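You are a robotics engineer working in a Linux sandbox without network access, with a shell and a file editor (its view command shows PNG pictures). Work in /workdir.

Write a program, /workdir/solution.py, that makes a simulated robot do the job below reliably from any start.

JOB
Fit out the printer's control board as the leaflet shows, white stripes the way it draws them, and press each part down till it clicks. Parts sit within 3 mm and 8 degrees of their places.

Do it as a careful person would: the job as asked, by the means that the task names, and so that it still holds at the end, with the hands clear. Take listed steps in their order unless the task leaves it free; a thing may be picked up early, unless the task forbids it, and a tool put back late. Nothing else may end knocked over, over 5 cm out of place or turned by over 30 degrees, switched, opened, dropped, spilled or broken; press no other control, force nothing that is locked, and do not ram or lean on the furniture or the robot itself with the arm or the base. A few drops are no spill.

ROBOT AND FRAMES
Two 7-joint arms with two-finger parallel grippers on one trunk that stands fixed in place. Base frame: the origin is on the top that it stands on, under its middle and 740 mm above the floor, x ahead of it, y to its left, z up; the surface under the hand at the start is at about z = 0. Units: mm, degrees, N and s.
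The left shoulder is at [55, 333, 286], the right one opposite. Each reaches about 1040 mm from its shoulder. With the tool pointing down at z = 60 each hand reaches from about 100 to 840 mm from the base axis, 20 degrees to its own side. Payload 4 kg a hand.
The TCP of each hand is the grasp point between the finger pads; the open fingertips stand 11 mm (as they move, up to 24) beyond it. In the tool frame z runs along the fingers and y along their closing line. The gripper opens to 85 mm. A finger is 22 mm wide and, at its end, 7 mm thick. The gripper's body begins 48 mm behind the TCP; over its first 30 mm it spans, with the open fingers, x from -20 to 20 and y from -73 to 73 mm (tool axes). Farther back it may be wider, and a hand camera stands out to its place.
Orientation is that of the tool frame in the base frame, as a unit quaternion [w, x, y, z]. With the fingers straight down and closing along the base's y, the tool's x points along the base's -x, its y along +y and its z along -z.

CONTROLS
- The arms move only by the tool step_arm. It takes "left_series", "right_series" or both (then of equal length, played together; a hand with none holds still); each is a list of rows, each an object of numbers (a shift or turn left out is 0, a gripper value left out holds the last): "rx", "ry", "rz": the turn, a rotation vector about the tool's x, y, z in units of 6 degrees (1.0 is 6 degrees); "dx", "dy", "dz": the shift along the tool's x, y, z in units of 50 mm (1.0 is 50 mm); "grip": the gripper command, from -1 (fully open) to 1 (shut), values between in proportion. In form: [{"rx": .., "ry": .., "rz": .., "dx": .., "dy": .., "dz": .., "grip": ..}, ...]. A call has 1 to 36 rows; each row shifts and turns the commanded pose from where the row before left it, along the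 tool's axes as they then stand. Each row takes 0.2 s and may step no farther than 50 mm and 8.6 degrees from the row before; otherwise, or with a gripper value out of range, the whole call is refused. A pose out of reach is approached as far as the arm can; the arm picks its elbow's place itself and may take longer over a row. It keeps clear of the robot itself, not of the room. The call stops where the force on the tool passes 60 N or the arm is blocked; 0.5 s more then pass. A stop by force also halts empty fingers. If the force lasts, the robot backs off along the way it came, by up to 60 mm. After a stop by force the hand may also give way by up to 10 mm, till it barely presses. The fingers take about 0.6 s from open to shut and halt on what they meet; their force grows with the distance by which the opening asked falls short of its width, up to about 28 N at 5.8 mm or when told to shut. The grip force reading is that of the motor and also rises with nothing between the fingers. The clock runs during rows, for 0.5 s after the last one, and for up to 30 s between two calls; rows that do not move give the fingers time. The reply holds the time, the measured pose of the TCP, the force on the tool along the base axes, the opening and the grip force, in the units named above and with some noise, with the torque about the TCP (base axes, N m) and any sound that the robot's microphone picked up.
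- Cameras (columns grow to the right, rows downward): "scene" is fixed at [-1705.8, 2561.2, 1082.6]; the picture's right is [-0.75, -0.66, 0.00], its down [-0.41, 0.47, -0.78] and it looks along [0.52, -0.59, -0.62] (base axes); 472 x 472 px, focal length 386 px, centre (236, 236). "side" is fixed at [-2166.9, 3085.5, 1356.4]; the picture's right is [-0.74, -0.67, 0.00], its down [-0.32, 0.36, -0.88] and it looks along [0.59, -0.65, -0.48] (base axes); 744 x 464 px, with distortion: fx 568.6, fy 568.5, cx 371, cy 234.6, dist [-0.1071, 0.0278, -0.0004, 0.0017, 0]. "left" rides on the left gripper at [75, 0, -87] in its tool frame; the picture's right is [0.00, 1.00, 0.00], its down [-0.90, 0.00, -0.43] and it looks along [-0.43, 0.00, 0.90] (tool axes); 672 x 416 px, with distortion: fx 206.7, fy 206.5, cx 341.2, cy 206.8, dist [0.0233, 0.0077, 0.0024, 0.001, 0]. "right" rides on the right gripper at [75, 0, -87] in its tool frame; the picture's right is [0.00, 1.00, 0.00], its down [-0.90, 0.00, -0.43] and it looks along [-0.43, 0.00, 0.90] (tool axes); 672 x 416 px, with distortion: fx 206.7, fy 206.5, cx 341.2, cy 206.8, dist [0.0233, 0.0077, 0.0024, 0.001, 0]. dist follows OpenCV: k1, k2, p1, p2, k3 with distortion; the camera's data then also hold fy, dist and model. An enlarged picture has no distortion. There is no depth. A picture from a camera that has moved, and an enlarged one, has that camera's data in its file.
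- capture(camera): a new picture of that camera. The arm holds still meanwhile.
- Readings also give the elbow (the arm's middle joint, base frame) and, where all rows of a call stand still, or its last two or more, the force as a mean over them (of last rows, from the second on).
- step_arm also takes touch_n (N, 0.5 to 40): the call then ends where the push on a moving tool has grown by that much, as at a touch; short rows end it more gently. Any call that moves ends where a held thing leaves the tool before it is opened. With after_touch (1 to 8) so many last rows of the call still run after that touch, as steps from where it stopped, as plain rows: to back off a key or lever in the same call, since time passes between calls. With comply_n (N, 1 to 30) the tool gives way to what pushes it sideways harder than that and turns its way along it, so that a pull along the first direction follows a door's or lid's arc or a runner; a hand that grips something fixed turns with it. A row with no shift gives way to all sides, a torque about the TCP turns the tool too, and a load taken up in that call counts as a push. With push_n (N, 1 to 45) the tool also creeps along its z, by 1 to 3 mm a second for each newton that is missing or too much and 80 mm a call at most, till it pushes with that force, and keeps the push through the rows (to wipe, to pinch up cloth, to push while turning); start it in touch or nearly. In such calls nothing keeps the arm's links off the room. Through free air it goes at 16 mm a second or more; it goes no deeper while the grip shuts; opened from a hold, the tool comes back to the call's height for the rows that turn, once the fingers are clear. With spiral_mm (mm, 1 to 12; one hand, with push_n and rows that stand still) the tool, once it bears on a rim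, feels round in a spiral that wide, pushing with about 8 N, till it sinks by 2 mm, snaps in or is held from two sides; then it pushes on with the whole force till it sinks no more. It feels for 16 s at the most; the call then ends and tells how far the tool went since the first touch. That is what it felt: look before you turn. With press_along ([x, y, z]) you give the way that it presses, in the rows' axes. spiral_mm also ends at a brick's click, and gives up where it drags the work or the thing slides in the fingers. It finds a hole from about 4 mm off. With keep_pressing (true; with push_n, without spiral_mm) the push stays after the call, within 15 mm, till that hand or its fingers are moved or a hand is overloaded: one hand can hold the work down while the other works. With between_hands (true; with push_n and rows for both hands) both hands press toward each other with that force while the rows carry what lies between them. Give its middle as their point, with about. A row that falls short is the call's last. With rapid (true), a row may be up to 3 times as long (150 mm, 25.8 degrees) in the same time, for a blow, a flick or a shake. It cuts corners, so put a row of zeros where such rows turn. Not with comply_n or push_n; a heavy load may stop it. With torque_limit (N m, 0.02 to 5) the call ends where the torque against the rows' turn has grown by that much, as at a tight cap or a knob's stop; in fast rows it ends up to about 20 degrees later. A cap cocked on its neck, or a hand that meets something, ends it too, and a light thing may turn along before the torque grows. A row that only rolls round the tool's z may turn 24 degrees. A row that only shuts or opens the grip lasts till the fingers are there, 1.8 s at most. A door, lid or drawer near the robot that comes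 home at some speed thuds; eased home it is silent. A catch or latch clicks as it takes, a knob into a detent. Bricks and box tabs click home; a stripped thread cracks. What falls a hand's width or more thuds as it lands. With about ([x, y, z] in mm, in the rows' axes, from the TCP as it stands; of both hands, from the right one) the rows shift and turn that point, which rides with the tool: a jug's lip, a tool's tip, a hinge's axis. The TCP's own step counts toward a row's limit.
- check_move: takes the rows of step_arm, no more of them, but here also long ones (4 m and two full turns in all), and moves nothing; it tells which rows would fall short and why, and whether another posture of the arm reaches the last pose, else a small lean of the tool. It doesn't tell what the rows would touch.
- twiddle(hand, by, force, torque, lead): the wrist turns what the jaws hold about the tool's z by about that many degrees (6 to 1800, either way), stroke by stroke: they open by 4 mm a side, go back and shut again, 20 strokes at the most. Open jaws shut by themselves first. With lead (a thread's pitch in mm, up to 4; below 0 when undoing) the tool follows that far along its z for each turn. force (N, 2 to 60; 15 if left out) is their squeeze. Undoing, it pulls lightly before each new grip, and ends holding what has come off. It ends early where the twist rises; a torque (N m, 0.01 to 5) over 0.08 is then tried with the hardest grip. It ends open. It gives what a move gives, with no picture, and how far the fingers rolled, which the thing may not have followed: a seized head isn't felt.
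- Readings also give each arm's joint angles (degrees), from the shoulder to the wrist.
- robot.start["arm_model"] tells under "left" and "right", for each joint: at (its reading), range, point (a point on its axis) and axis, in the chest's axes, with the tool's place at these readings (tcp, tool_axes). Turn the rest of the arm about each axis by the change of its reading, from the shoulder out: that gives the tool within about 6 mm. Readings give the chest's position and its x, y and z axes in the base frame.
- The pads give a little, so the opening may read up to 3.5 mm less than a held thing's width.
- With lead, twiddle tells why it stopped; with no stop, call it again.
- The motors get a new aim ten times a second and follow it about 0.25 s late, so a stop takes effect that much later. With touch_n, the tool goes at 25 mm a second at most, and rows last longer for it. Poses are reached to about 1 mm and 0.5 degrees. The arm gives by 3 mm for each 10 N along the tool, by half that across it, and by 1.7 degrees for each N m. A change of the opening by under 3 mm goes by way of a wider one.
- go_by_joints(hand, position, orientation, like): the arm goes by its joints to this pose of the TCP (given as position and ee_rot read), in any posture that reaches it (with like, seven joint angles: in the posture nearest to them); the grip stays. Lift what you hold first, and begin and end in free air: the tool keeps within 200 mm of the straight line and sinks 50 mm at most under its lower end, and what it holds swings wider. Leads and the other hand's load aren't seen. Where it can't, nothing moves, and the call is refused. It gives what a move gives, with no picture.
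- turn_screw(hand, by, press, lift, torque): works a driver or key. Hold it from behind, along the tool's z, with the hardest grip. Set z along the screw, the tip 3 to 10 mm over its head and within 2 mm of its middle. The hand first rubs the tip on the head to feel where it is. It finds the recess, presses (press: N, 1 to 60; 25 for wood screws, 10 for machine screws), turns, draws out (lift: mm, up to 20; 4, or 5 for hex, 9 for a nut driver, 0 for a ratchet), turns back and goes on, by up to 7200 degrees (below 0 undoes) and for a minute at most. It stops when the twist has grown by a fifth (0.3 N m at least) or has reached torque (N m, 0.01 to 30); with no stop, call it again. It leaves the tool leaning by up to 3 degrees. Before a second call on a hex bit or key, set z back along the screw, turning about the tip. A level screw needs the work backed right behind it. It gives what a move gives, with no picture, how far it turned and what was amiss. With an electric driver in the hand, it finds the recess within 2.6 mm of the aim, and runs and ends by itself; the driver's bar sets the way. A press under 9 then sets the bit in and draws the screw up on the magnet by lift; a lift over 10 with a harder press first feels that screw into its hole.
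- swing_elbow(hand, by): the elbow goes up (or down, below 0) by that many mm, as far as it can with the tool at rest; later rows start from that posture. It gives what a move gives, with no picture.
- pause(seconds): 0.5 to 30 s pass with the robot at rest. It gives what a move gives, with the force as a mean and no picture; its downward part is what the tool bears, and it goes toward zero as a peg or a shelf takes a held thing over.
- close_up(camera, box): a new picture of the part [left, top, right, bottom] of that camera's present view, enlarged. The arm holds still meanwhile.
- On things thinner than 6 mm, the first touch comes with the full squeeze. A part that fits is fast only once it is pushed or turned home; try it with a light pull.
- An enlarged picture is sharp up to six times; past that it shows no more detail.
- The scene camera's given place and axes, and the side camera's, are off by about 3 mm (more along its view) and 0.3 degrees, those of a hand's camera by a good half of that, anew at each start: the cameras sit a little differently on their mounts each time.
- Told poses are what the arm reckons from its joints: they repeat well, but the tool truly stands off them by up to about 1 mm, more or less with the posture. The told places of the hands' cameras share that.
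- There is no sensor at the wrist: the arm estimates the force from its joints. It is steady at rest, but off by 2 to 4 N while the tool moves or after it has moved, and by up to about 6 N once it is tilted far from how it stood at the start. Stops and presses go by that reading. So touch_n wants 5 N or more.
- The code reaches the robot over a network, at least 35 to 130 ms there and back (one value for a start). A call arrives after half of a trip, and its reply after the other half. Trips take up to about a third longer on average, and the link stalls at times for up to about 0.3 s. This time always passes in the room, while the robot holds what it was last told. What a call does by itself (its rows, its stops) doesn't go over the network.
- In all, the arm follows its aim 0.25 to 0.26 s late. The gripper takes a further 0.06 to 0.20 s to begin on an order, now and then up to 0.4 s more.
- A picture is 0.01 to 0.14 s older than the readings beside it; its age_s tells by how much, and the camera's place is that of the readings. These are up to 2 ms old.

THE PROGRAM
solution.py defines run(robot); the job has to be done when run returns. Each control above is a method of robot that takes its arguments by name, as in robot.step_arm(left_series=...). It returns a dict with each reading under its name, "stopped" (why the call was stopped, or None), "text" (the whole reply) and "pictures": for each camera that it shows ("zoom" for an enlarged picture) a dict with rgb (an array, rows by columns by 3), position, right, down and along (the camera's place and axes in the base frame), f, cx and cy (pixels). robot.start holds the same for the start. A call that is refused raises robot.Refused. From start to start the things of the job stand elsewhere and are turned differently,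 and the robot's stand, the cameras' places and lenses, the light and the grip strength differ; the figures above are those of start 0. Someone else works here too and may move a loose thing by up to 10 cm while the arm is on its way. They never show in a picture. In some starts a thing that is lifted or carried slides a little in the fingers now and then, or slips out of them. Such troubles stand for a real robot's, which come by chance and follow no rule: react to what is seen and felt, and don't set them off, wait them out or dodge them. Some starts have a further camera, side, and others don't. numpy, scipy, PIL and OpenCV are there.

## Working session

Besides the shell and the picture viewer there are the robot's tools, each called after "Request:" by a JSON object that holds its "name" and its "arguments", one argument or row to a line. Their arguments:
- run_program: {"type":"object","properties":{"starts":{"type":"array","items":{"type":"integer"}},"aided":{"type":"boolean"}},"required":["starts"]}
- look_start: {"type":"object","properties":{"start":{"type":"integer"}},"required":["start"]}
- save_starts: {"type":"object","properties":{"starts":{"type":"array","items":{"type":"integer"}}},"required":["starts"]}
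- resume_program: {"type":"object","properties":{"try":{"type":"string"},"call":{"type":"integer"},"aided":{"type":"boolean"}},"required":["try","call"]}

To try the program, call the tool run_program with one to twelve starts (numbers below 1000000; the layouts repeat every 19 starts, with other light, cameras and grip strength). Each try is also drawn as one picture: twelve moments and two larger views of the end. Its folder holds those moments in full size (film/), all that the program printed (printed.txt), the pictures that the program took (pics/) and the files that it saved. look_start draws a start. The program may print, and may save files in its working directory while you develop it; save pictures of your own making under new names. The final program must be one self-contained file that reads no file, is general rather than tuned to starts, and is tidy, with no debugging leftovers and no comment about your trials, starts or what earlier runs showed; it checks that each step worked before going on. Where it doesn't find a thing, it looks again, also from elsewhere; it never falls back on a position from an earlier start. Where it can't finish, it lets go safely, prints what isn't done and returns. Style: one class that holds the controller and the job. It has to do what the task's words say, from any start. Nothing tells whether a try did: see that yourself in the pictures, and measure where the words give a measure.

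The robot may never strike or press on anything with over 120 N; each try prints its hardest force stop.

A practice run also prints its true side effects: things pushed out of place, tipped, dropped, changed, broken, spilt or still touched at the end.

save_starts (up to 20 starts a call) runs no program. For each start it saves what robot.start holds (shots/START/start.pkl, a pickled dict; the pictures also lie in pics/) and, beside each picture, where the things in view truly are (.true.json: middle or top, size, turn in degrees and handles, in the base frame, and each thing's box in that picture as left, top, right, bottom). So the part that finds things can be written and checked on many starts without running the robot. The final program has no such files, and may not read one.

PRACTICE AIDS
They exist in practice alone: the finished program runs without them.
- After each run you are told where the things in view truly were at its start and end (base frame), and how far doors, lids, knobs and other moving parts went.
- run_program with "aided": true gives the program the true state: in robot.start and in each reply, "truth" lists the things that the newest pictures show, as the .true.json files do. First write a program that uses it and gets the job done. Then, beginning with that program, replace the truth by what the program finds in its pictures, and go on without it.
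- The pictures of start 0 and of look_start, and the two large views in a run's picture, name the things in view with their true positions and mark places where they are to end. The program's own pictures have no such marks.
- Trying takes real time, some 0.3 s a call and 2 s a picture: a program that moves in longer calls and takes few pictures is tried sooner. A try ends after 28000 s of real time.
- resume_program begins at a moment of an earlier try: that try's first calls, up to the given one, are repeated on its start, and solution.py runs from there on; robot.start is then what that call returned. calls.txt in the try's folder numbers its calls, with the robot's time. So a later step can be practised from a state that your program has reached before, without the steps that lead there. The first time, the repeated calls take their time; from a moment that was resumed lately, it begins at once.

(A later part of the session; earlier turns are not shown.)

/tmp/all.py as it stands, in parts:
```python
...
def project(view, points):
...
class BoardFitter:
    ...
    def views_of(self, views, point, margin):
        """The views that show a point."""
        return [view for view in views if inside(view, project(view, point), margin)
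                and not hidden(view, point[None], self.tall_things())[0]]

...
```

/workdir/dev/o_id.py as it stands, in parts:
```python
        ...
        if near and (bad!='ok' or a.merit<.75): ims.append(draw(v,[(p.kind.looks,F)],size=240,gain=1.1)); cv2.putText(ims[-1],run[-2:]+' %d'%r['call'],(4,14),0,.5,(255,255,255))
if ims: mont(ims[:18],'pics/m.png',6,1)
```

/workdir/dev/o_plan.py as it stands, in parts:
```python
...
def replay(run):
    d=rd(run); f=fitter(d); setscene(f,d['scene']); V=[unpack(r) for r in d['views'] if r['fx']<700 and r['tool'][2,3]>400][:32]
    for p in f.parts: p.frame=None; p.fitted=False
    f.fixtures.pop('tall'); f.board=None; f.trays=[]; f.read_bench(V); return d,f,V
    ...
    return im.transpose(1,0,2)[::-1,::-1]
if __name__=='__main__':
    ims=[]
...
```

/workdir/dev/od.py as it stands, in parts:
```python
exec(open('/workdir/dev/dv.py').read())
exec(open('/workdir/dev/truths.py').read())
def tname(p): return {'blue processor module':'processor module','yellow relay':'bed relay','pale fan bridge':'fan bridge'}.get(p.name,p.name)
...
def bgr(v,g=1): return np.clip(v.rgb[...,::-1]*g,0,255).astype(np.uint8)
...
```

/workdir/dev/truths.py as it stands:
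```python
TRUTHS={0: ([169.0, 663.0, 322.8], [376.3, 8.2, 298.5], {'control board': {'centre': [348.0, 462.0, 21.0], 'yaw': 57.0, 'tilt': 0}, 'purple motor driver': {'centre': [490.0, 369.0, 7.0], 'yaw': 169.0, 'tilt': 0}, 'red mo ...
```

```bash
cd /workdir; cat dev/t2.py; head -c 5000 tab.txt; ls runs | tail -8; sed -n 1,3p dev/truths.py | cut -c1-600
```

```text
TRUTHS={0: ([169.0, 663.0, 322.8], [376.3, 8.2, 298.5], {'control board': {'centre': [348.0, 462.0, 21.0], 'yaw': 57.0, 'tilt': 0}, 'purple motor driver': {'centre': [490.0, 369.0, 7.0], 'yaw': 169.0, 'tilt': 0}, 'red motor driver': {'centre': [401.0, 651.0, 11.0], 'yaw': 23.0, 'tilt': 0}, 'orange motor driver': {'centre': [213.0, 657.0, 7.0], 'yaw': -109.0, 'tilt': 0}, 'processor module': {'centre': [347.0, 301.0, 7.0], 'yaw': -136.0, 'tilt': 0}, 'bed relay': {'centre': [165.0, 103.0, 12.0], 'yaw': -19.0, 'tilt': 0}, 'blue fuse': {'centre': [468.0, 314.0, 3.0], 'yaw': 63.0, 'tilt': 90}, 'red fuse': {'centre': [296.0, 177.0, 7.0], 'yaw': -142.0, 'tilt': 90}, 'green terminal plug': {'centre': [426.0, 311.0, 12.0], 'yaw': 111.0, 'tilt': 0}, 'grey terminal plug': {'centre': [355.0, 168.0, 16.0], 'yaw': -129.0, 'tilt': 0}, 'purple heat sink': {'centre': [507.0, 706.0, 7.0], 'yaw': -12.0, 'tilt': 0}, 'green heat sink': {'centre': [175.0, 595.0, 7.0], 'yaw': -137.0, 'tilt': 0}, 'red heat sink': {'centre': [245.0, 827.0, 7.0], 'yaw': 139.0, 'tilt': 0}, 'orange heat sink': {'centre': [337.0, 846.0, 7.0], 'yaw': -125.0, 'tilt': 0}, 'fan bridge': {'centre': [594.0, 814.0, 24.0], 'yaw': 103.0, 'tilt': 0}, 'blue plug': {'centre': [363.0, -552.0, 8.0], 'yaw': 180.0, 'tilt': 90}, 'green motor driver': {'centre': [425.0, 868.0, 7.0], 'yaw': 173.0, 'tilt': 0}, 'board leaflet': {'centre': [626.0, 450.0, 133.0], 'yaw': -90.0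, 'tilt': 0}, 'wiring chart': {'centre': [642.0, -290.0, 174.0], 'yaw': -90.0, 'tilt': 0}, 'left module tray': {'centre': [368.0, 700.0, 7.0], 'yaw': -90.0, 'tilt': 0}}), 1: ([486.3, 244.2, 247.2], [430.3, -161.5, 262.4], {'control board': {'centre': [464.0, 18.0, 21.0], 'yaw': -89.0, 'tilt': 0}, 'red motor driver': {'centre': [325.0, 87.0, 7.0], 'yaw': -67.0, 'tilt': 0}, 'orange motor driver': {'centre': [299.0, 137.0, 7.0], 'yaw': 142.0, 'tilt': 0}, 'processor module': {'centre': [287.0, 11.0, 7.0], 'yaw': -97.0, 'tilt': 0}, 'bed relay': {'centre': [571.0, -283.0, 12.0], 'yaw': -172.0, 'tilt': 0}, 'red fuse': {'centre': [337.0, -10.0, 3.0], 'yaw': 27.0, 'tilt': 90}, 'green terminal plug': {'centre': [244.0, -243.0, 8.0], 'yaw': -11.0, 'tilt': 90}, 'grey terminal plug': {'centre': [244.0, -179.0, 8.0], 'yaw': 85.0, 'tilt': 90}, 'purple heat sink': {'centre': [651.0, 267.0, 7.0], 'yaw': 25.0, 'tilt': 0}, 'green heat sink': {'centre': [233.0, 239.0, 7.0], 'yaw': -146.0, 'tilt': 0}, 'red heat sink': {'centre': [271.0, 93.0, 7.0], 'yaw': -22.0, 'tilt': 0}, 'orange heat sink': {'centre': [333.0, 453.0, 7.0], 'yaw': -30.0, 'tilt': 0}, 'fan bridge': {'centre': [573.0, 422.0, 24.0], 'yaw': -127.0, 'tilt': 0}, 'blue lead': {'centre': [363.0, -690.0, 3.0], 'yaw': 0, 'tilt': 0}, 'yellow lead': {'centre': [387.0, -630.0, 3.0], 'yaw': 0, 'tilt': 0}, 'red lead': {'centre': [411.0, -690.0, 3.0], 'yaw': 0, 'tilt': 0}, 'purple motor driver': {'centre': [161.0, 262.0, 7.0], 'yaw': 39.0, 'tilt': 0}, 'left module tray': {'centre': [368.0, 300.0, 7.0], 'yaw': -90.0, 'tilt': 0}, 'green motor driver': {'centre': [119.0, 206.0, 7.0], 'yaw': 60.0, 'tilt': 0}, 'yellow plug': {'centre': [387.0, -378.0, 8.0], 'yaw': 0.0, 'tilt': 90}, 'black plug': {'centre': [435.0, -380.0, 8.0], 'yaw': 0.0, 'tilt':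 90}, 'blue plug': {'centre': [363.0, -428.0, 8.0], 'yaw': 0.0, 'tilt': 90}, 'blue fuse': {'centre': [184.0, -69.0, 3.0], 'yaw': 0.0, 'tilt': 90}, 'board leaflet': {'centre': [632.0, 21.0, 133.0], 'yaw': -89.0, 'tilt': 0}, 'right module tray': {'centre': [391.0, -184.0, 7.0], 'yaw': -93.0, 'tilt': 0}}), 2: ([500.0, 526.8, 287.2], [376.7, 1.0, 286.7], {'control board': {'centre': [364.0, 113.0, 21.0], 'yaw': -91.0, 'tilt': 0}, 'purple motor driver': {'centre': [231.0, 193.0, 7.0], 'yaw': -109.0, 'tilt': 0}, 'green motor driver': {'centre': [608.0, 453.0, 7.0], 'yaw': -36.0, 'tilt': 0}, 'red motor driver': {'centre': [561.0, 439.0, 7.0], 'yaw': 47.0, 'tilt': 0}, 'orange motor driver': {'centre': [244.0, 321.0, 14.0], 'yaw': 176.0, 'tilt': 22}, 'processor module': {'centre': [86.0, -48.0, 7.0], 'yaw': 145.0, 'tilt': 0}, 'bed relay': {'centre': [214.0, 62.0, 12.0], 'yaw': 38.0, 'tilt': 0}, 'blue fuse': {'centre': [255.0, 9.0, 3.0], 'yaw': 164.0, 'tilt': 90}, 'green terminal plug': {'centre': [87.0, -112.0, 12.0], 'yaw': -125.0, 'tilt': 0}, 'grey terminal plug': {'centre': [178.0, 141.0, 12.0], 'yaw': -1.0, 'tilt': 0}, 'green heat sink': {'centre': [305.0, 504.0, 7.0], 'yaw': 142.0, 'tilt': 0}, 'red heat sink': {'centre': [284.0, 253.0, 7.0], 'yaw': -139.0, 'tilt': 0}, 'fan bridge': {'centre': [438.0, 460.0, 24.0], 'yaw': -90.0, 'tilt': 0}, 'blue lead': {'centre': [263.0, -590.0, 3.0], 'yaw': 0, 'tilt': 0}, 'red lead': {'centre': [311.0, -590.0, 3.0], 'yaw': 0, 'tilt': 0}, 'yellow lead': {'centre': [287.0, -530.0, 3.0], 'yaw': 0, 'tilt': 0}, 'purple heat sink': {'centre': [117.0, 476.0, 7.0], 'yaw': -107.0, 'tilt': 0}, 'red fuse': {'centre': [150.0, 49.0, 3.0], 'yaw': -75.0, 'tilt': 90}, 'orange heat sink': {'centre': [63.0, 161.0, 7.0], 'yaw': 108.0, 'tilt': 0}, 'wiring chart':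 {'centre': [542.0, -590.0, 174.0], 'yaw': -90.0, 'tilt': 0}, 'black plug': {'centre': [335.0, -280.0, 8.0], 'yaw': 0.0, 'tilt': 90}, 'red plug': {'centre': [311.0, -408.0, 8.0], 'yaw': 0.0, 'tilt': 90}, 'board leaflet': {'centre': [532.0, 111.0, 133.0], 'yaw': -91.0, 'tilt': 0}, 'right module tray': {'centre': [268.0, -100.0, 7.0], 'yaw': -90.0, 'tilt': 0}}), 4: ([403.4, 420.1, 346.6], [374.4, 38.0, 277.6], {'control board': {'centre': [417.0, 102.0, 21.0], 'yaw': -90.0, 'tilt': 0}, 'purple motor driver': {'centre': [281.0, 15.0, 7.0], 'yaw': -78.0, 'tilt': 0}, 'green motor driver': {'centre': [273.0, 197.0, 7.0], 'yaw': -129.0, 'tilt': 0}, 'orange motor driver': {'centre': [399.0, 331.0, 11.0], 'yaw': -142.0, 'tilt': 0}, 'processor module': {'centre': [215.0, 147.0, 7.0], 'yaw': 129.0, 'tilt': 0}, 'bed relay': {'centre': [219.0, 63.0, 12.0], 'yaw': 90.0, 'tilt': 0}, 'blue fuse': {'centre': [402.0, -203.0, 11.0], 'yaw': 1.0, 'tilt': 61}, 'red fuse': {'centre': [352.0, -71.0, 7.0], 'yaw': -89.0, 'tilt': 90}, 'green terminal plug': {'centre': [305.0, 55.0, 12.0], 'yaw': -29.0, 'tilt': 0}, 'grey terminal plug': {'centre': [293.0, -272.0, 12.0], 'yaw': 89.0, 'tilt': 0}, 'purple heat sink': {'centre': [289.0, 477.0, 7.0], 'yaw': 21.0, 'tilt': 0}, 'green heat sink': {'centre': [223.0, 286.0, 11.0], 'yaw': -101.0, 'tilt': 0}, 'red heat sink': {'centre': [191.0, 257.0, 7.0], 'yaw': -29.0, 'tilt': 0}, 'fan bridge': {'centre': [554.0, 422.0, 24.0], 'yaw': 51.0, 'tilt': 0}, 'blue lead': {'centre': [313.0, -640.0, 3.0], 'yaw': 0, 'tilt': 0}, 'red lead': {'centre': [361.0, -640.0, 3.0], 'yaw': 0, 'tilt': 0}, 'orange heat sink': {'centre': [153.0, 344.0, 7.0], 'yaw': 162.0, 'tilt': 0}, 'red motor driver': {'centre': [137.0, 280.0, 7.0], 'yaw': 32.0, 'tilt': 0}, 'black plug': {'centre':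 [385.0, -330.0, 8.0], 'yaw': 0.0, 'tilt': 90}, 'yellow plug': {'centre': [337.0, -328.0, 8.0], 'yaw': 0.0, 'tilt': 90}, 'board leaflet': {'centre': [586.0, 102.0, 133.0], 'yaw': -90.0, 'tilt': 0}, 'right module tray': {'centre': [292.0, -161.0, 7.0], 'yaw': -89.0, 'tilt': 0}, 'left module tray': {'centre': [318.0, 350.0, 7.0], 'yaw': -90.0, 'tilt': 0}}), 5: ([478.9, 256.4, 325.0], [432.9, -155.1, 334.3], {'control board': {'centre': [458.0, -50.0, 21.0], 'yaw': -90.0, 'tilt': 0}, 'purple motor driver': {'centre': [429.0, 375.0, 7.0], 'yaw': 68.0, 'tilt': 0}, 'green motor driver': {'centre': [387.0, 150.0, 11.0], 'yaw': 81.0, 'tilt': 0}, 'red motor driver': {'centre': [362.0, 328.0, 7.0], 'yaw': -114.0, 'tilt': 180}, 'orange motor driver': {'centre': [327.0, 57.0, 7.0], 'yaw': 26.0, 'tilt': 0}, 'processor module': {'centre': [423.0, -384.0, 15.0], 'yaw': 160.0, 'tilt': 12}, 'bed relay': {'centre': [174.0, -157.0, 12.0], 'yaw': 72.0, 'tilt': 0}, 'blue fuse': {'centre': [334.0, -165.0, 3.0], 'yaw': -120.0, 'tilt': 90}, 'green terminal plug': {'centre': [438.0, -186.0, 12.0], 'yaw': -54.0, 'tilt': 0}, 'grey terminal plug': {'centre': [225.0, -176.0, 12.0], 'yaw': -156.0, 'tilt': 0}, 'purple heat sink': {'centre': [304.0, 96.0, 7.0], 'yaw': -155.0, 'tilt': 0}, 'green heat sink': {'centre': [417.0, 194.0, 11.0], 'yaw': 155.0, 'tilt': 0}, 'red heat sink': {'centre': [282.0, -89.0, 7.0], 'yaw': -106.0, 'tilt': 0}, 'orange heat sink': {'centre': [303.0, -18.0, 7.0], 'yaw': 7.0, 'tilt': 0}, 'fan bridge': {'centre': [556.0, 316.0, 24.0], 'yaw': -63.0, 'tilt': 0}, 'blue lead': {'centre': [363.0, -790.0, 3.0], 'yaw': 0, 'tilt': 0}, 'right module tray': {'centre': [383.0, -322.0, 7.0], 'yaw': -86.0, 'tilt': 0}, 'red fuse': {'centre': [181.0, -8.0, 3.0], 'yaw': 103.0, 'tilt': 90}, 'board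 leaflet': {'centre': [626.0, -50.0, 133.0], 'yaw': -90.0, 'tilt': 0}}), 6: ([495.6, 573.4, 249.7], [376.5, -8.1, 345.8], {'control board': {'centre': [339.0, 82.0, 21.0], 'yaw': -17.0, 'tilt': 0}, 'purple motor driver': {'centre': [294.0, 277.0, 11.0], 'yaw': -2.0, 'tilt': 0}, 'green motor driver': {'centre': [437.0, 354.0, 15.0], 'yaw': 103.0, 'tilt': 35}, 'red motor driver': {'centre': [563.0, 471.0, 7.0], 'yaw': 76.0, 'tilt': 0}, 'orange motor driver': {'centre': [359.0, 291.0, 11.0], 'yaw': 89.0, 'tilt': 0}, 'processor module': {'centre': [283.0, -291.0, 7.0], 'yaw': -119.0, 'tilt': 0}, 'bed relay': {'centre': [229.0, -170.0, 16.0], 'yaw': -157.0, 'tilt': 0}, 'blue fuse': {'centre': [439.0, -47.0, 3.0], 'yaw': 20.0, 'tilt': 90}, 'red fuse': {'centre': [131.0, -133.0, 3.0], 'yaw': 158.0, 'tilt': 90}, 'green terminal plug': {'centre': [154.0, 107.0, 12.0], 'yaw': -134.0, 'tilt': 0}, 'grey terminal plug': {'centre': [150.0, -35.0, 12.0], 'yaw': -44.0, 'tilt': 0}, 'purple heat sink': {'centre': [183.0, 160.0, 7.0], 'yaw': 132.0, 'tilt': 0}, 'green heat sink': {'centre': [179.0, 208.0, 7.0], 'yaw': 164.0, 'tilt': 0}, 'red heat sink': {'centre': [169.0, 10.0, 7.0], 'yaw': 18.0, 'tilt': 0}, 'orange heat sink': {'centre': [309.0, 207.0, 7.0], 'yaw': -45.0, 'tilt': 0}, 'fan bridge': {'centre': [576.0, 396.0, 24.0], 'yaw': 179.0, 'tilt': 0}}), 7: ([429.2, 165.3, 350.4], [495.8, -223.3, 295.8], {'control board': {'centre': [454.0, -63.0, 21.0], 'yaw': -90.0, 'tilt': 0}, 'purple motor driver': {'centre': [316.0, 83.0, 7.0], 'yaw': 164.0, 'tilt': 0}, 'green motor driver': {'centre': [446.0, 212.0, 11.0], 'yaw': -128.0, 'tilt': 180}, 'red motor driver': {'centre': [230.0, 41.0, 7.0], 'yaw': 138.0, 'tilt': 0}, 'processor module': {'centre': [408.0, -240.0, 13.0], 'yaw': -24.0, 'tilt':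 18}, 'bed relay': {'centre': [233.0, -95.0, 12.0], 'yaw': 54.0, 'tilt': 0}, 'blue fuse': {'centre': [396.0, -334.0, 11.0], 'yaw': -155.0, 'tilt': 124}, 'red fuse': {'centre': [311.0, -107.0, 3.0], 'yaw': -75.0, 'tilt': 90}, 'purple heat sink': {'centre': [295.0, -27.0, 7.0], 'yaw': 13.0, 'tilt': 0}, 'green heat sink': {'centre': [275.0, -63.0, 7.0], 'yaw': -63.0, 'tilt': 0}, 'red heat sink': {'centre': [407.0, 71.0, 7.0], 'yaw': -45.0, 'tilt': 0}, 'orange heat sink': {'centre': [272.0, 44.0, 7.0], 'yaw': 16.0, 'tilt': 0}, 'fan bridge': {'centre': [574.0, 290.0, 24.0], 'yaw': 116.0, 'tilt': 0}, 'blue lead': {'centre': [363.0, -790.0, 3.0], 'yaw': 0, 'tilt': 0}, 'yellow lead': {'centre': [387.0, -730.0, 3.0], 'yaw': 0, 'tilt': 0}, 'blue plug': {'centre': [363.0, -528.0, 8.0], 'yaw': 0.0, 'tilt': 90}, 'orange motor driver': {'centre': [179.0, 250.0, 7.0], 'yaw': -108.0, 'tilt': 180}, 'right module tray': {'centre': [364.0, -328.0, 7.0], 'yaw': -98.0, 'tilt': 0}, 'yellow plug': {'centre': [387.0, -478.0, 8.0], 'yaw': 0.0, 'tilt': 90}, 'black plug': {'centre': [435.0, -480.0, 8.0], 'yaw': 0.0, 'tilt': 90}, 'green terminal plug': {'centre': [195.0, -155.0, 12.0], 'yaw': -32.0, 'tilt': 0}, 'grey terminal plug': {'centre': [180.0, -233.0, 12.0], 'yaw': 172.0, 'tilt': 0}, 'board leaflet': {'centre': [622.0, -62.0, 133.0], 'yaw': -90.0, 'tilt': 0}, 'left module tray': {'centre': [357.0, 224.0, 7.0], 'yaw': -79.0, 'tilt': 0}}), 8: ([411.9, 355.1, 297.6], [452.0, -85.2, 249.0], {'control board': {'centre': [254.0, 66.0, 21.0], 'yaw': -131.0, 'tilt': 0}, 'purple motor driver': {'centre': [466.0, 119.0, 7.0], 'yaw': -2.0, 'tilt': 0}, 'green motor driver': {'centre': [236.0, 423.0, 7.0], 'yaw': 160.0, 'tilt': 0}, 'red motor driver': {'centre': [430.0, 455.0, 7.0], 'yaw': -12.0, 'tilt':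 0}, 'orange motor driver': {'centre': [290.0, 229.0, 15.0], 'yaw': 150.0, 'tilt': 22}, 'processor module': {'centre': [315.0, -377.0, 7.0], 'yaw': 16.0, 'tilt': 0}, 'bed relay': {'centre': [440.0, -219.0, 16.0], 'yaw': 162.0, 'tilt': 0}, 'blue fuse': {'centre': [418.0, -91.0, 3.0], 'yaw': -136.0, 'tilt': 90}, 'red fuse': {'centre': [279.0, -89.0, 3.0], 'yaw': 32.0, 'tilt': 90}, 'green terminal plug': {'centre': [435.0, -270.0, 16.0], 'yaw': 95.0, 'tilt': 0}, 'grey terminal plug': {'centre': [417.0, -50.0, 12.0], 'yaw': 31.0, 'tilt': 0}, 'purple heat sink': {'centre': [303.0, 454.0, 7.0], 'yaw': 32.0, 'tilt': 0}, 'green heat sink': {'centre': [466.0, 462.0, 7.0], 'yaw': -154.0, 'tilt': 0}, 'orange heat sink': {'centre': [374.0, 413.0, 7.0], 'yaw': -142.0, 'tilt': 0}, 'fan bridge': {'centre': [600.0, 355.0, 24.0], 'yaw': -139.0, 'tilt': 0}, 'blue lead': {'centre': [363.0, -690.0, 3.0], 'yaw': 0, 'tilt': 0}, 'red heat sink': {'centre': [174.0, 229.0, 7.0], 'yaw': 136.0, 'tilt': 0}, 'yellow plug': {'centre': [387.0, -378.0, 8.0], 'yaw': 0.0, 'tilt': 90}, 'board leaflet': {'centre': [632.0, 12.0, 133.0], 'yaw': -89.0, 'tilt': 0}, 'right module tray': {'centre': [386.0, -212.0, 7.0], 'yaw': -93.0, 'tilt': 0}}), 9: ([523.5, 393.7, 267.8], [435.5, -146.6, 263.6], {'control board': {'centre': [461.0, 7.0, 21.0], 'yaw': -92.0, 'tilt': 0}, 'purple motor driver': {'centre': [357.0, 95.0, 7.0], 'yaw': -156.0, 'tilt': 0}, 'green motor driver': {'centre': [296.0, 131.0, 7.0], 'yaw': 172.0, 'tilt': 0}, 'red motor driver': {'centre': [452.0, 253.0, 11.0], 'yaw': 126.0, 'tilt': 180}, 'processor module': {'centre': [280.0, -187.0, 17.0], 'yaw': 65.0, 'tilt': 0}, 'bed relay': {'centre': [498.0, -187.0, 12.0], 'yaw': 9.0, 'tilt': 0}, 'red fuse': {'centre': [375.0, -228.0, 7.0], 'yaw': -167.0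, 'tilt': 90}, 'green terminal plug': {'centre': [340.0, 20.0, 12.0], 'yaw': 87.0, 'tilt': 0}, 'grey terminal plug': {'centre': [445.0, -207.0, 16.0], 'yaw': 43.0, 'tilt': 0}, 'purple heat sink': {'centre': [436.0, 150.0, 7.0], 'yaw': 95.0, 'tilt': 0}, 'green heat sink': {'centre': [293.0, 61.0, 7.0], 'yaw': 136.0, 'tilt': 0}, 'red heat sink': {'centre': [333.0, -88.0, 7.0], 'yaw': -3.0, 'tilt': 0}, 'orange heat sink': {'centre': [434.0, 401.0, 7.0], 'yaw': -82.0, 'tilt': 0}, 'fan bridge': {'centre': [549.0, 328.0, 24.0], 'yaw': 99.0, 'tilt': 0}, 'blue lead': {'centre': [363.0, -740.0, 3.0], 'yaw': 0, 'tilt': 0}, 'yellow lead': {'centre': [387.0, -680.0, 3.0], 'yaw': 0, 'tilt': 0}, 'orange motor driver': {'centre': [222.0, 152.0, 7.0], 'yaw': 76.0, 'tilt': 0}, 'yellow plug': {'centre': [387.0, -428.0, 8.0], 'yaw': 0.0, 'tilt': 90}, 'black plug': {'centre': [435.0, -430.0, 8.0], 'yaw': 0.0, 'tilt': 90}, 'blue fuse': {'centre': [232.0< truncated 12983 characters >90.0, 'tilt': 0}, 'purple motor driver': {'centre': [282.0, 248.0, 7.0], 'yaw': 147.0, 'tilt': 0}, 'green motor driver': {'centre': [351.0, 268.0, 7.0], 'yaw': 173.0, 'tilt': 0}, 'red motor driver': {'centre': [490.0, 352.0, 7.0], 'yaw': 24.0, 'tilt': 0}, 'orange motor driver': {'centre': [166.0, 259.0, 7.0], 'yaw': 162.0, 'tilt': 0}, 'processor module': {'centre': [386.0, -156.0, 11.0], 'yaw': -88.0, 'tilt': 0}, 'bed relay': {'centre': [420.0, 18.0, 12.0], 'yaw': 78.0, 'tilt': 0}, 'blue fuse': {'centre': [314.0, 129.0, 3.0], 'yaw': -127.0, 'tilt': 90}, 'red fuse': {'centre': [357.0, 27.0, 3.0], 'yaw': 11.0, 'tilt': 90}, 'green terminal plug': {'centre': [296.0, 74.0, 12.0], 'yaw': -25.0, 'tilt': 0}, 'grey terminal plug': {'centre': [448.0, -117.0, 16.0], 'yaw': 27.0, 'tilt': 0}, 'purple heat sink': {'centre': [518.0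, 403.0, 7.0], 'yaw': -116.0, 'tilt': 0}, 'green heat sink': {'centre': [287.0, 209.0, 7.0], 'yaw': 180.0, 'tilt': 0}, 'red heat sink': {'centre': [339.0, 188.0, 7.0], 'yaw': 126.0, 'tilt': 0}, 'orange heat sink': {'centre': [195.0, 155.0, 7.0], 'yaw': 10.0, 'tilt': 0}, 'fan bridge': {'centre': [608.0, 578.0, 24.0], 'yaw': 21.0, 'tilt': 0}}), 3: ([447.0, 109.9, 331.7], [486.3, -242.1, 292.7], {'control board': {'centre': [189.0, -31.0, 21.0], 'yaw': 93.0, 'tilt': 0}, 'purple motor driver': {'centre': [327.0, 59.0, 7.0], 'yaw': -173.0, 'tilt': 0}, 'green motor driver': {'centre': [388.0, 205.0, 11.0], 'yaw': 123.0, 'tilt': 180}, 'red motor driver': {'centre': [253.0, 302.0, 11.0], 'yaw': -143.0, 'tilt': 180}, 'orange motor driver': {'centre': [429.0, -52.0, 7.0], 'yaw': -151.0, 'tilt': 0}, 'processor module': {'centre': [359.0, -178.0, 15.0], 'yaw': 175.0, 'tilt': 12}, 'bed relay': {'centre': [306.0, -372.0, 12.0], 'yaw': -15.0, 'tilt': 0}, 'green terminal plug': {'centre': [393.0, -305.0, 16.0], 'yaw': -41.0, 'tilt': 0}, 'purple heat sink': {'centre': [331.0, 361.0, 7.0], 'yaw': 121.0, 'tilt': 0}, 'green heat sink': {'centre': [418.0, 66.0, 7.0], 'yaw': -71.0, 'tilt': 0}, 'red heat sink': {'centre': [399.0, 297.0, 11.0], 'yaw': -174.0, 'tilt': 0}, 'orange heat sink': {'centre': [268.0, 430.0, 7.0], 'yaw': -151.0, 'tilt': 0}, 'fan bridge': {'centre': [314.0, 118.0, 24.0], 'yaw': -4.0, 'tilt': 0}, 'blue lead': {'centre': [313.0, -740.0, 3.0], 'yaw': 0, 'tilt': 0}, 'yellow lead': {'centre': [337.0, -680.0, 3.0], 'yaw': 0, 'tilt': 0}, 'red lead': {'centre': [361.0, -740.0, 3.0], 'yaw': 0, 'tilt': 0}, 'black plug': {'centre': [385.0, -430.0, 8.0], 'yaw': 0.0, 'tilt': 90}, 'yellow plug': {'centre': [337.0, -428.0, 8.0], 'yaw': 0.0, 'tilt': 90}, 'right module tray': {'centre':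 [316.0, -241.0, 7.0], 'yaw': -93.0, 'tilt': 0}, 'blue fuse': {'centre': [160.0, -200.0, 3.0], 'yaw': 45.0, 'tilt': 90}, 'red fuse': {'centre': [211.0, -181.0, 9.0], 'yaw': 177.0, 'tilt': 107}, 'grey terminal plug': {'centre': [211.0, -290.0, 12.0], 'yaw': 131.0, 'tilt': 90}, 'board leaflet': {'centre': [579.0, -12.0, 133.0], 'yaw': -89.0, 'tilt': 0}, 'left module tray': {'centre': [318.0, 250.0, 7.0], 'yaw': -90.0, 'tilt': 0}})}

import pickle,time
np.set_printoptions(precision=2,suppress=True,linewidth=170)
class Dev(BoardFitter):
    def __init__(s,robot):
        super().__init__(robot); s.out=[]; s.T={}; s.L=open('log.txt','w'); s.note(robot.start)
    def note(s,r):
        for t in r.get('truth',[]): s.T[t['name']]=t
    def log(s,*a): print(*a,file=s.L,flush=True)
    def st(s,hand,tag=''):
        r=s.state; s.log(tag,'t',r['time'],'p',s.tool(hand)[:3,3],'F',s.force(hand),'gap',s.gap(hand),r[hand+'_finger_force'],r['stopped'],{k:v for k,v in r.items() if not k.startswith(('left','right')) and k not in('text','pictures','truth','time','stopped')})
    def zoom(s,hand,window):
        v=super().zoom(hand,window); d=dict(vars(v)); d['rgb']=cv2.imencode('.png',v.rgb.astype(np.uint8))[1]; d['tag']=getattr(s,'tag',''); s.out.append(d); v.rec=d; return v
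    def save(s): pickle.dump(dict(views=s.out,truth=s.T),open('data.pkl','wb'))
    def begin(s,hand):
        cu=s.robot.close_up
        def cu2(**k):
            r=cu(**k); s.note(r); return r
        s.robot.close_up=cu2
        for h in HANDS:
            p=s.tool(h)[:3,3]; s.slide(h,pose((min(p[0],420),p[1],360),DOWN),40)
        s.park(OTHER[hand]); s.tag='finger'; s.calibrate(hand); s.log('mount',s.mount_error[hand][:3,3])
    def leaflet(s,x,y):
        del s.fixtures['unseen']
        s.fixtures['leaflet']=fixture([box('',200-k*22,430,0,44*(k+1),x+k*11,y) for k in range(6)],8)
        s.fixtures['wall']=fixture([box('',100,3000,0,900,790)],8)
    def part(s,name): return next(p for p in s.parts if p.name==name)
    def tpose(s,name,kind):
        t=s.T[name]; R=turn(Z,t['yaw']); return pose(np.array(t['centre'])-R@kind.looks.middle,R)
    def over(s,hand,point,yaw,height,lean=0):
        R=turn(Z,yaw)@DOWN@turn(Y,lean); return pose(np.array(point)-R@(20,0,height),R)
    def layout(s):
        p=np.r_[s.robot.start['left_position'],s.robot.start['right_position']]
        k=min(TRUTHS,key=lambda k:np.linalg.norm(np.r_[TRUTHS[k][0],TRUTHS[k][1]]-p)); s.T={**TRUTHS[k][2],**s.T}; return k
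def tname(p): return {'blue processor module':'processor module','yellow relay':'bed relay','pale fan bridge':'fan bridge'}.get(p.name,p.name)
def run(robot):
    f=Dev(robot)
    try: body(f)
    finally: f.save()
def body(f):
    f.log('layout',f.layout()); f.begin('left'); f.calibrate('right'); f.log(f.mount_error['right'][:3,3])
    t=f.T['control board']; f.board=pose((*t['centre'][:2],0),turn(Z,t['yaw']))
    f.leaflet(*f.T['board leaflet']['centre'][:2])
    for n in ('left module tray','right module tray'):
        if n in f.T: t=f.T[n]; f.fixtures[n]=fixture([box('',160,230,0,4)]+[box('',160,4,0,14,0,y) for y in (-113,113)]+[box('',4,230,0,14,x) for x in (-78,78)],.5,pose((*t['centre'][:2],0),turn(Z,t['yaw'])))
    for p in f.parts:
        if tname(p) in f.T: p.frame=f.tpose(tname(p),p.kind)
    for name in ('red motor driver','red heat sink','blue processor module','grey terminal plug','pale fan bridge'):
        p=f.part(name); f.tag=name; f.log('=====',name)
        if f.T[tname(p)]['tilt']: continue
        pc=f.reach_costs(p,p.frame,8); best=None
        for tu in p.kind.turns:
            sc=f.reach_costs(p,f.board@p.seat@tu,4)
            for h in HANDS:
                tot=pc[h]+sc[h]+p.kind.grasps.costs; g=tot.argmin()
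                if best is None or tot[g]<best[0]: best=(tot[g],h,g,tu)
        c,h,g,tu=best; G=p.kind.grasps.tools[g]; w=p.kind.grasps.widths[g]; f.log(c,h,G[:3,1:].T.ravel())
        if not np.isfinite(c): continue
        f.park(OTHER[h]); f.set_gap(h,w+8); P=p.frame
        if not f.travel(h,f.backed_off(P@G,45)): f.log('no travel'); continue
        f.zoom(h,[100,0,572,290]); P=f.tpose(tname(p),p.kind)
        sz=max(p.kind.looks.size)+12
        v=f.look_at(h,carry(P,p.kind.looks.middle+sz*(CORNERS-.5))); occ=[(finger_model(f.gap(h)),v.tool)]
        P2,s=refine([v],p.kind.looks,P,(5,5,1,.3,.3,5),(3,2,1,.6,.4),occ); f.log('fit',P2[:3,3]-P[:3,3],turn_between(P,P2),s); v.rec['fit']=P2
        P3,s=refine([v],p.kind.looks,P2,occluders=occ); f.log('free fit',P3[:3,3]-P2[:3,3],turn_between(P2,P3),s)
        f.slide(h,f.backed_off(P2@G,8)); f.slide(h,P2@G,4); f.st(h,f'at {(inverse(P2@G)@f.tool(h))[:3,3]}'); f.set_gap(h,0); f.st(h,'grip')
        hold=inverse(f.tool(h))@P2; f.slide(h,shifted(f.aim[h],50*Z)); f.st(h,'lift'); p.frame=None
        f.held[h]=(p,hold)
        for k in range(3):
            S=f.board@p.seat@tu; ok=f.travel(h,shifted(S@inverse(hold),45*Z)); f.log('travel',ok)
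            f.zoom(h,[0,0,672,416]); t=f.T['control board']
            if np.linalg.norm(np.array(t['centre'][:2])-f.board[:2,3])<3: break
            f.log('board moved'); f.board=pose((*t['centre'][:2],0),turn(Z,t['yaw']))
        if not ok: return
        B=f.board
        for dz in (45,12):
            if dz<45: f.slide(h,shifted(S@inverse(hold),dz*Z),10)
            v=f.look_at(h,carry(f.tool(h)@hold,p.kind.looks.middle+sz*(CORNERS-.5))); occ=[(finger_model(f.gap(h)),v.tool)]
            Q,s=refine([v],p.kind.looks,v.tool@hold,(1,1,1,3,3,3),occluders=occ); v.rec['fit']=Q
            h2=inverse(v.tool)@Q; f.log('hold',h2[:3,3]-hold[:3,3],turn_between(hold,h2),s); hold=h2
            v=f.look_at(h,carry(S,110*(CORNERS-.5)*(1,1,0)))
            B2,s=refine([v],BOARD,B,(2,2,1,.2,.2,.5),(2,1.5,1,.6),occluders=occ+[(p.kind.looks,Q)]+[(q.kind.looks,q.frame) for q in f.parts if q.fitted]); v.rec['board']=B2
            f.log('board',(B2@p.seat-B@p.seat)[:3,3],turn_between(B,B2),s,B2[2,3]); S=B2@p.seat@tu; B=B2
        f.board=B
        for dz in (8,5,2,-1,-4,-7,-10,-13,-16,-4,0,2,4,6,8,10,4,0,-4,-8,-12):
            f.slide(h,shifted(S@inverse(hold),dz*Z),2); f.log(f'in {dz}',carry(inverse(S),(f.tool(h)@hold)[:3,3]),f.force(h),f.gap(h),f.state['stopped'],[l for l in f.state['text'].split('\n') if not l.startswith(('left','right','chest','time','truth'))][:3] if dz!=-10 else f.state['text'][:1500])
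        v=f.look_at(h,carry(S,50*(CORNERS-.5))); f.log(f.T.get(tname(p)))
        f.slide(h,f.tool(h)); f.set_gap(h,w+4); f.st(h,'open'); f.held[h]=None; f.slide(h,f.backed_off(f.aim[h],45),8)
        v=f.look_at(h,carry(S,50*(CORNERS-.5))); f.log(f.T.get(tname(p)),S[:3,3]); p.frame=S; p.fitted=True
== 0 [205.2, 780.8, 295.2] [375.7, 28.3, 326.3] ['scene', 'right', 'left', 'side'] [-0.1, -0.1, 285.7]
   control board [348, 462, 21] [200, 144, 41] 57 0 
   purple motor driver [490, 369, 7] [19, 25, 14] 169 0 
   green motor driver [425, 868, 7] [19, 25, 14] 173 0 
   red motor driver [401, 651, 11] [19, 25, 14] 23 0 
   orange motor driver [213, 657, 7] [19, 25, 14] -109 0 
   processor module [347, 301, 7] [22, 42, 15] -136 0 
   bed relay [165, 103, 12] [19, 22, 24] -19 0 
   blue fuse [468, 314, 3] [5, 19, 19] 63 90 
   red fuse [296, 177, 7] [5, 19, 19] -142 90 
   green terminal plug [426, 311, 12] [16, 16, 23] 111 0 
   grey terminal plug [355, 168, 16] [16, 16, 23] -129 0 
   purple heat sink [507, 706, 7] [13, 13, 13] -12 0 
   green heat sink [175, 595, 7] [13, 13, 13] -137 0 
   red heat sink [245, 827, 7] [13, 13, 13] 139 0 
   orange heat sink [337, 846, 7] [13, 13, 13] -125 0 
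   fan bridge [594, 814, 24] [162, 44, 47] 103 0 
== 1 [415.1, 197.3, 293.5] [429.6, -164.4, 292.2] ['scene', 'right', 'left', 'side'] [-0.0, -0.0, 285.7]
   control board [464, 18, 21] [200, 144, 41] -89 0 
   red motor driver [325, 87, 7] [19, 25, 14] -67 0 
   orange motor driver [299, 137, 7] [19, 25, 14] 142 0 
   processor module [287, 11, 7] [22, 42, 15] -97 0 
   bed relay [571, -283, 12] [19, 22, 24] -172 0 
   red fuse [337, -9, 3] [5, 19, 19] 27 90 
   green terminal plug [244, -242, 8] [16, 16, 23] -11 90 
   grey terminal plug [244, -179, 8] [16, 16, 23] 85 90 
   purple heat sink [651, 267, 7] [13, 13, 13] 25 0 
   green heat sink [233, 239, 7] [13, 13, 13] -146 0 
   red heat sink [271, 93, 7] [13, 13, 13] -22 0 
   orange heat sink [333, 453, 7] [13, 13, 13] -30 0 
   fan bridge [573, 422, 24] [162, 44, 47] -127 0 
   right module tray [391, -184, 7] [160, 230, 14] -93 0 
   left module tray [368, 300, 7] [160, 230, 14] -90 0 
   board leaflet [632, 21, 133] [420, 193, 265] -89 0 
== 2 [398.5, 500.5, 285.4] [371.6, 59.7, 328.0] ['scene', 'right', 'left', 'side'] [0.2, 0.0, 285.9]
   control board [364, 113, 21] [200, 144, 41] -91 0 
   purple motor driver [231, 193, 7] [19, 25, 14] -109 0 
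   green motor driver [608, 453, 7] [19, 25, 14] -36 0 
   red motor driver [561, 439, 7] [19, 25, 14] 47 0 
   orange motor driver [244, 321, 14] [19, 25, 14] 176 22 
   processor module [86, -48, 7] [22, 42, 15] 145 0 
   bed relay [214, 62, 12] [19, 22, 24] 38 0 
   blue fuse [255, 8, 3] [5, 19, 19] 164 90 
   red fuse [150, 49, 3] [5, 19, 19] -75 90 
   green terminal plug [87, -112, 12] [16, 16, 23] -125 0 
   grey terminal plug [178, 141, 12] [16, 16, 23] -1 0 
   green heat sink [305, 504, 7] [13, 13, 13] 142 0 
   red heat sink [285, 253, 7] [13, 13, 13] -139 0 
   fan bridge [438, 460, 24] [162, 44, 47] -90 0 
   board leaflet [532, 111, 133] [420, 193, 265] -91 0 
   left module tray [271, 388, 7] [160, 230, 14] -95 0 
== 3 [428.0, 166.8, 300.6] [474.5, -265.2, 296.5] ['scene', 'right', 'left', 'side'] [-0.1, -0.0, 286.0]
   control board [189, -31, 21] [200, 144, 41] 93 0 
   purple motor driver [327, 59, 7] [19, 25, 14] -173 0 
   green motor driver [388, 205, 11] [19, 25, 14] 123 180 
   red motor driver [253, 302, 11] [19, 25, 14] -143 180 
   orange motor driver [429, -52, 7] [19, 25, 14] -151 0 
   processor module [359, -178, 15] [22, 42, 15] 175 12 
   bed relay [306, -372, 12] [19, 22, 24] -15 0 
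   red fuse [211, -181, 9] [5, 19, 19] 177 107 
   green terminal plug [393, -305, 16] [16, 16, 23] -41 0 
   grey terminal plug [211, -290, 12] [16, 16, 23] 131 90 
   purple heat sink [331, 361, 7] [13, 13, 13] 121 0 
   green heat sink [418, 66, 7] [13, 13, 13] -71 0 
   red heat sink [399, 297, 11] [13, 13, 13] -174 0 
   orange heat sink [268, 430, 7] [13, 13, 13] -151 0 
   fan bridge [314, 118, 24] [162, 44, 47] -4 0 
   board leaflet [579, -12, 133] [420, 193, 265] -89 0 
== 4 [432.8, 615.3, 277.2] [373.5, 44.9, 347.6] ['scene', 'right', 'left', 'side'] [0.0, 0.1, 285.9]
   control board [417, 102, 21] [200, 144, 41] -90 0 
   purple motor driver [281, 15, 7] [19, 25, 14] -78 0 
   green motor driver [273, 197, 7] [19, 25, 14] -129 0 
   orange motor driver [399, 331, 11] [19, 25, 14] -142 0 
   processor module [215, 147, 7] [22, 42, 15] 129 0 
   bed relay [219, 63, 12] [19, 22, 24] 90 0 
   blue fuse [402, -203, 11] [5, 19, 19] 1 61 
   red fuse [352, -71, 7] [5, 19, 19] -89 90 
   green terminal plug [305, 55, 12] [16, 16, 23] -29 0 
   grey terminal plug [293, -272, 12] [16, 16, 23] 89 0 
   purple heat sink [289, 477, 7] [13, 13, 13] 21 0 
   green heat sink [223, 286, 11] [13, 13, 13] -101 0 
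   red heat sink [191, 257, 7] [13, 13, 13] -29 0 
   orange heat sink [153, 344, 7] [13, 13, 13] 162 0 
   fan bridge [554, 422, 24] [162, 44, 47] 51 0 
   board leaflet [586, 102, 133] [420, 193, 265] -90 0 
== 5 [513.4, 360.4, 267.2] [437.8, -140.5, 309.3] ['scene', 'right', 'left', 'side'] [0.1, 0.2, 285.8]
   control board [458, -50, 21] [200, 144, 41] -90 0 
   purple motor driver [429, 375, 7] [1013_start23
014_start19
014_start23
015_start19
016_start38
016_start39
016_start41
017_start38

TRUTHS={0: ([169.0, 663.0, 322.8], [376.3, 8.2, 298.5], {'control board': {'centre': [348.0, 462.0, 21.0], 'yaw': 57.0, 'tilt': 0}, 'purple motor driver': {'centre': [490.0, 369.0, 7.0], 'yaw': 169.0, 'tilt': 0}, 'red motor driver': {'centre': [401.0, 651.0, 11.0], 'yaw': 23.0, 'tilt': 0}, 'orange motor driver': {'centre': [213.0, 657.0, 7.0], 'yaw': -109.0, 'tilt': 0}, 'processor module': {'centre': [347.0, 301.0, 7.0], 'yaw': -136.0, 'tilt': 0}, 'bed relay': {'centre': [165.0, 103.0, 12.0], 'yaw': -19.0, 'tilt': 0}, 'blue fuse': {'centre': [468.0, 314.0, 3.0], 'yaw': 63.0, 'tilt': 90}, 'red 
```

View /workdir/start0/pics/000_scene.png

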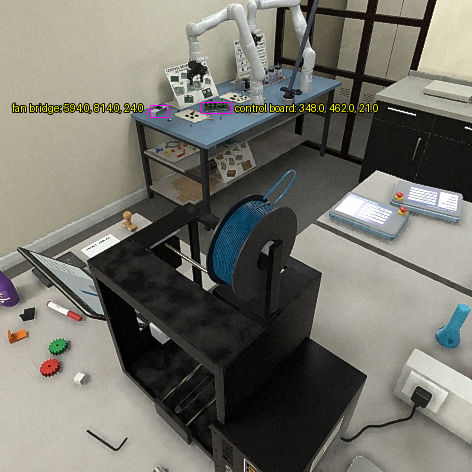

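```bash
cd /workdir; cat > /tmp/a.py <<'E'
exec(open('/workdir/dev/truths.py').read())
for k in sorted(TRUTHS):
    T=TRUTHS[k][2]; b=T['control board']
    print(k,'B',[int(x) for x in b['centre'][:2]],int(b['yaw']),'|',', '.join('%s %s z%d t%d'%(n.replace(' motor driver','D').replace(' terminal plug','P').replace('processor module','CPU').replace(' fuse','F').replace(' heat sink','S'),[int(x) for x in t['centre'][:2]],t['centre'][2],t['tilt']) for n,t in T.items() if any(s in n for s in('driver','terminal','processor','relay','fuse','sink','bridge')) and t['tilt']!=(90 if 'fuse' in n else 0)))
E
python3 /tmp/a.py; OMP_NUM_THREADS=1 python3 dev/o_plan.py 017_start38 016_start39 016_start41
```

```text
0 B [348, 462] 57 | 
1 B [464, 18] -89 | greenP [244, -243] z8 t90, greyP [244, -179] z8 t90
2 B [364, 113] -91 | orangeD [244, 321] z14 t22
3 B [189, -31] 93 | greenD [388, 205] z11 t180, redD [253, 302] z11 t180, CPU [359, -178] z15 t12, redF [211, -181] z9 t107, greyP [211, -290] z12 t90
4 B [417, 102] -90 | blueF [402, -203] z11 t61
5 B [458, -50] -90 | redD [362, 328] z7 t180, CPU [423, -384] z15 t12
6 B [339, 82] -17 | greenD [437, 354] z15 t35
7 B [454, -63] -90 | greenD [446, 212] z11 t180, CPU [408, -240] z13 t18, blueF [396, -334] z11 t124, orangeD [179, 250] z7 t180
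8 B [254, 66] -131 | orangeD [290, 229] z15 t22
9 B [461, 7] -92 | redD [452, 253] z11 t180, blueF [232, -203] z11 t74
10 B [323, 188] -176 | 
11 B [458, 150] -90 | 
12 B [462, 136] -91 | redD [454, 329] z15 t30, greenP [215, -208] z8 t90
13 B [462, -63] -91 | CPU [227, -280] z7 t180, bed relay [218, -366] z10 t90
14 B [458, 50] -90 | redF [314, -282] z12 t132, purpleD [200, 414] z7 t180
15 B [400, 244] 58 | purpleD [417, 419] z13 t28, CPU [306, 19] z13 t7, redF [393, -26] z11 t124, greyP [330, 62] z12 t90
16 B [271, 107] -143 | bed relay [253, -133] z15 t90, redF [354, -255] z9 t108, greyP [464, -111] z8 t90
17 B [458, -100] -90 | greenD [440, 18] z7 t180, orangeD [273, 97] z11 t180
18 B [458, 150] -90 | Traceback (most recent call last):
  File "/workdir/dev/o_plan.py", line 16, in <module>
    d,f,V=replay(run); T=TRUTHS[int(run.split('start')[1])%19][2]; S=f.suspects(); out=[]
          ~~~~~~^^^^^
  File "/workdir/dev/o_plan.py", line 3, in replay
    d=rd(run); f=fitter(d); setscene(f,d['scene']); V=[unpack(r) for r in d['views'] if r['fx']<700 and r['tool'][2,3]>400][:32]
  File "<string>", line 15, in rd
IndexError: list index out of range
```

```bash
cd /workdir; ls runs/01[67]*; ls -d runs/* | tr '\n' ' '
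```

```text
runs/016_start38:
calls.txt
data.pkl
film
film.png
log.txt
pics
printed.txt
solution.py

runs/016_start39:
calls.txt
data.pkl
film
film.png
log.txt
pics
printed.txt
solution.py

runs/016_start41:
calls.txt
data.pkl
film
film.png
log.txt
pics
printed.txt
solution.py

runs/017_start38:
calls.txt
film
film.png
pics
printed.txt
solution.py
runs/002_start1 runs/003_start1 runs/004_start1 runs/005_start20 runs/006_start1 runs/007_start18 runs/008_start22 runs/009_start22 runs/010_start19 runs/010_start20 runs/010_start21 runs/010_start23 runs/010_start24 runs/010_start25 runs/010_start26 runs/010_start27 runs/010_start28 runs/010_start29 runs/010_start30 runs/010_start31 runs/011_start32 runs/011_start33 runs/011_start34 runs/011_start35 runs/011_start36 runs/011_start37 runs/011_start41 runs/012_start19 runs/013_start19 runs/013_start23 runs/014_start19 runs/014_start23 runs/015_start19 runs/016_start38 runs/016_start39 runs/016_start41 runs/017_start38 
```

```bash
cd /workdir; cat runs/017_start38/printed.txt | tail -5; OMP_NUM_THREADS=1 python3 dev/o_plan.py 016_start38 016_start39 016_start41
cat > /tmp/b.py <<'E'
exec(open('/workdir/dev/o_plan.py').read().split("if __name__")[0])
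ims=[]
for run,names in (('016_start38',['grey terminal plug']),('016_start41',['green terminal plug','grey terminal plug'])):
    d,f,V=replay(run); T=TRUTHS[int(run.split('start')[1])%19][2]
    for n in names:
        c=np.array(T[n]['centre'])
        for v in f.views_of(V,c,15):
            q=project(v,c); s=5; M=np.array([[s,0,80-s*q[0]],[0,s,80-s*q[1]]])
            a=cv2.warpAffine(bgr(v),M,(160,160)); u=cv2.warpAffine((np.nan_to_num(v.usual,nan=.5)*255).astype(np.uint8),M,(160,160))
            ims.append(np.vstack([a,np.dstack([u]*3)]))
            x,y=q.round().astype(int); print(run,n,v.hand,v.tones[y,x],v.tones[y+12,x+12],v.tones[y-12,x-12],v.tones[y-12,x+12])
cv2.imwrite('pics/m.png',np.hstack(ims[:12]))
E
OMP_NUM_THREADS=1 python3 /tmp/b.py
```

```text
{'left_position': [100.7, 709.5, 299.5], 'left_elbow': [63.9, 411.2, 699.1], 'right_position': [379.3, -728.4, 230.1], 'right_ee_rot': [0.143, -0.684, 0.697, -0.159], 'right_contact_force': [-1.7, 1.9, 2.9], 'right_ft_torque': [-0.26, 0.11, 0.02], 'right_finger_gap': 85.2, 'right_finger_force': 0.1, 'right_joint angles': [-65.3, 23.1, -1.5, 97.9, -27.8, 49.7, -10.7], 'right_elbow': [124.1, -482.2, 673.0]}
016_start38 128 clean 22 ['grey terminal plug e62 d0.0']
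016_start39 81 clean 22 []
016_start41 70 clean 20 ['green terminal plug e1 d0.3']
016_start38 grey terminal plug right [66.64  0.02  1.06] [45.78  0.15  1.32] [43.83  0.12  0.57] [44.35  0.14  1.32]
016_start38 grey terminal plug left [44.73  0.02  1.24] [37.42  0.24  0.22] [42.17  0.16  1.35] [42.08  0.14  1.04]
016_start41 green terminal plug right [115.98   0.18   1.15] [43.92  0.17  0.71] [95.51  0.19  1.24] [46.38  0.14  1.19]
016_start41 green terminal plug right [119.5    0.18   1.04] [43.48  0.18  0.64] [94.06  0.17  1.13] [45.03  0.14  1.05]
016_start41 green terminal plug right [131.49   0.44   1.11] [45.9   0.14  0.89] [46.46  0.15  1.35] [47.82  0.16  1.2 ]
016_start41 green terminal plug right [130.95   0.46   1.  ] [46.07  0.15  0.86] [46.98  0.14  1.26] [45.84  0.16  1.16]
016_start41 green terminal plug right [127.16   0.41   1.04] [122.54   0.3    1.11] [45.03  0.18  1.09] [48.34  0.14  1.15]
016_start41 green terminal plug right [124.69   0.37   0.93] [119.09   0.26   1.01] [46.52  0.17  1.01] [45.65  0.13  1.02]
016_start41 grey terminal plug right [83.98  0.01  1.17] [47.37  0.15  0.57] [92.66  0.01  1.2 ] [41.56  0.16  0.55]
016_start41 grey terminal plug right [76.35  0.01  1.16] [45.18  0.14  1.03] [45.85  0.16  0.85] [45.74  0.14  1.26]
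016_start41 grey terminal plug right [75.46  0.02  0.93] [174.11   0.01   1.08] [44.51  0.14  1.09] [44.53  0.16  0.91]
```

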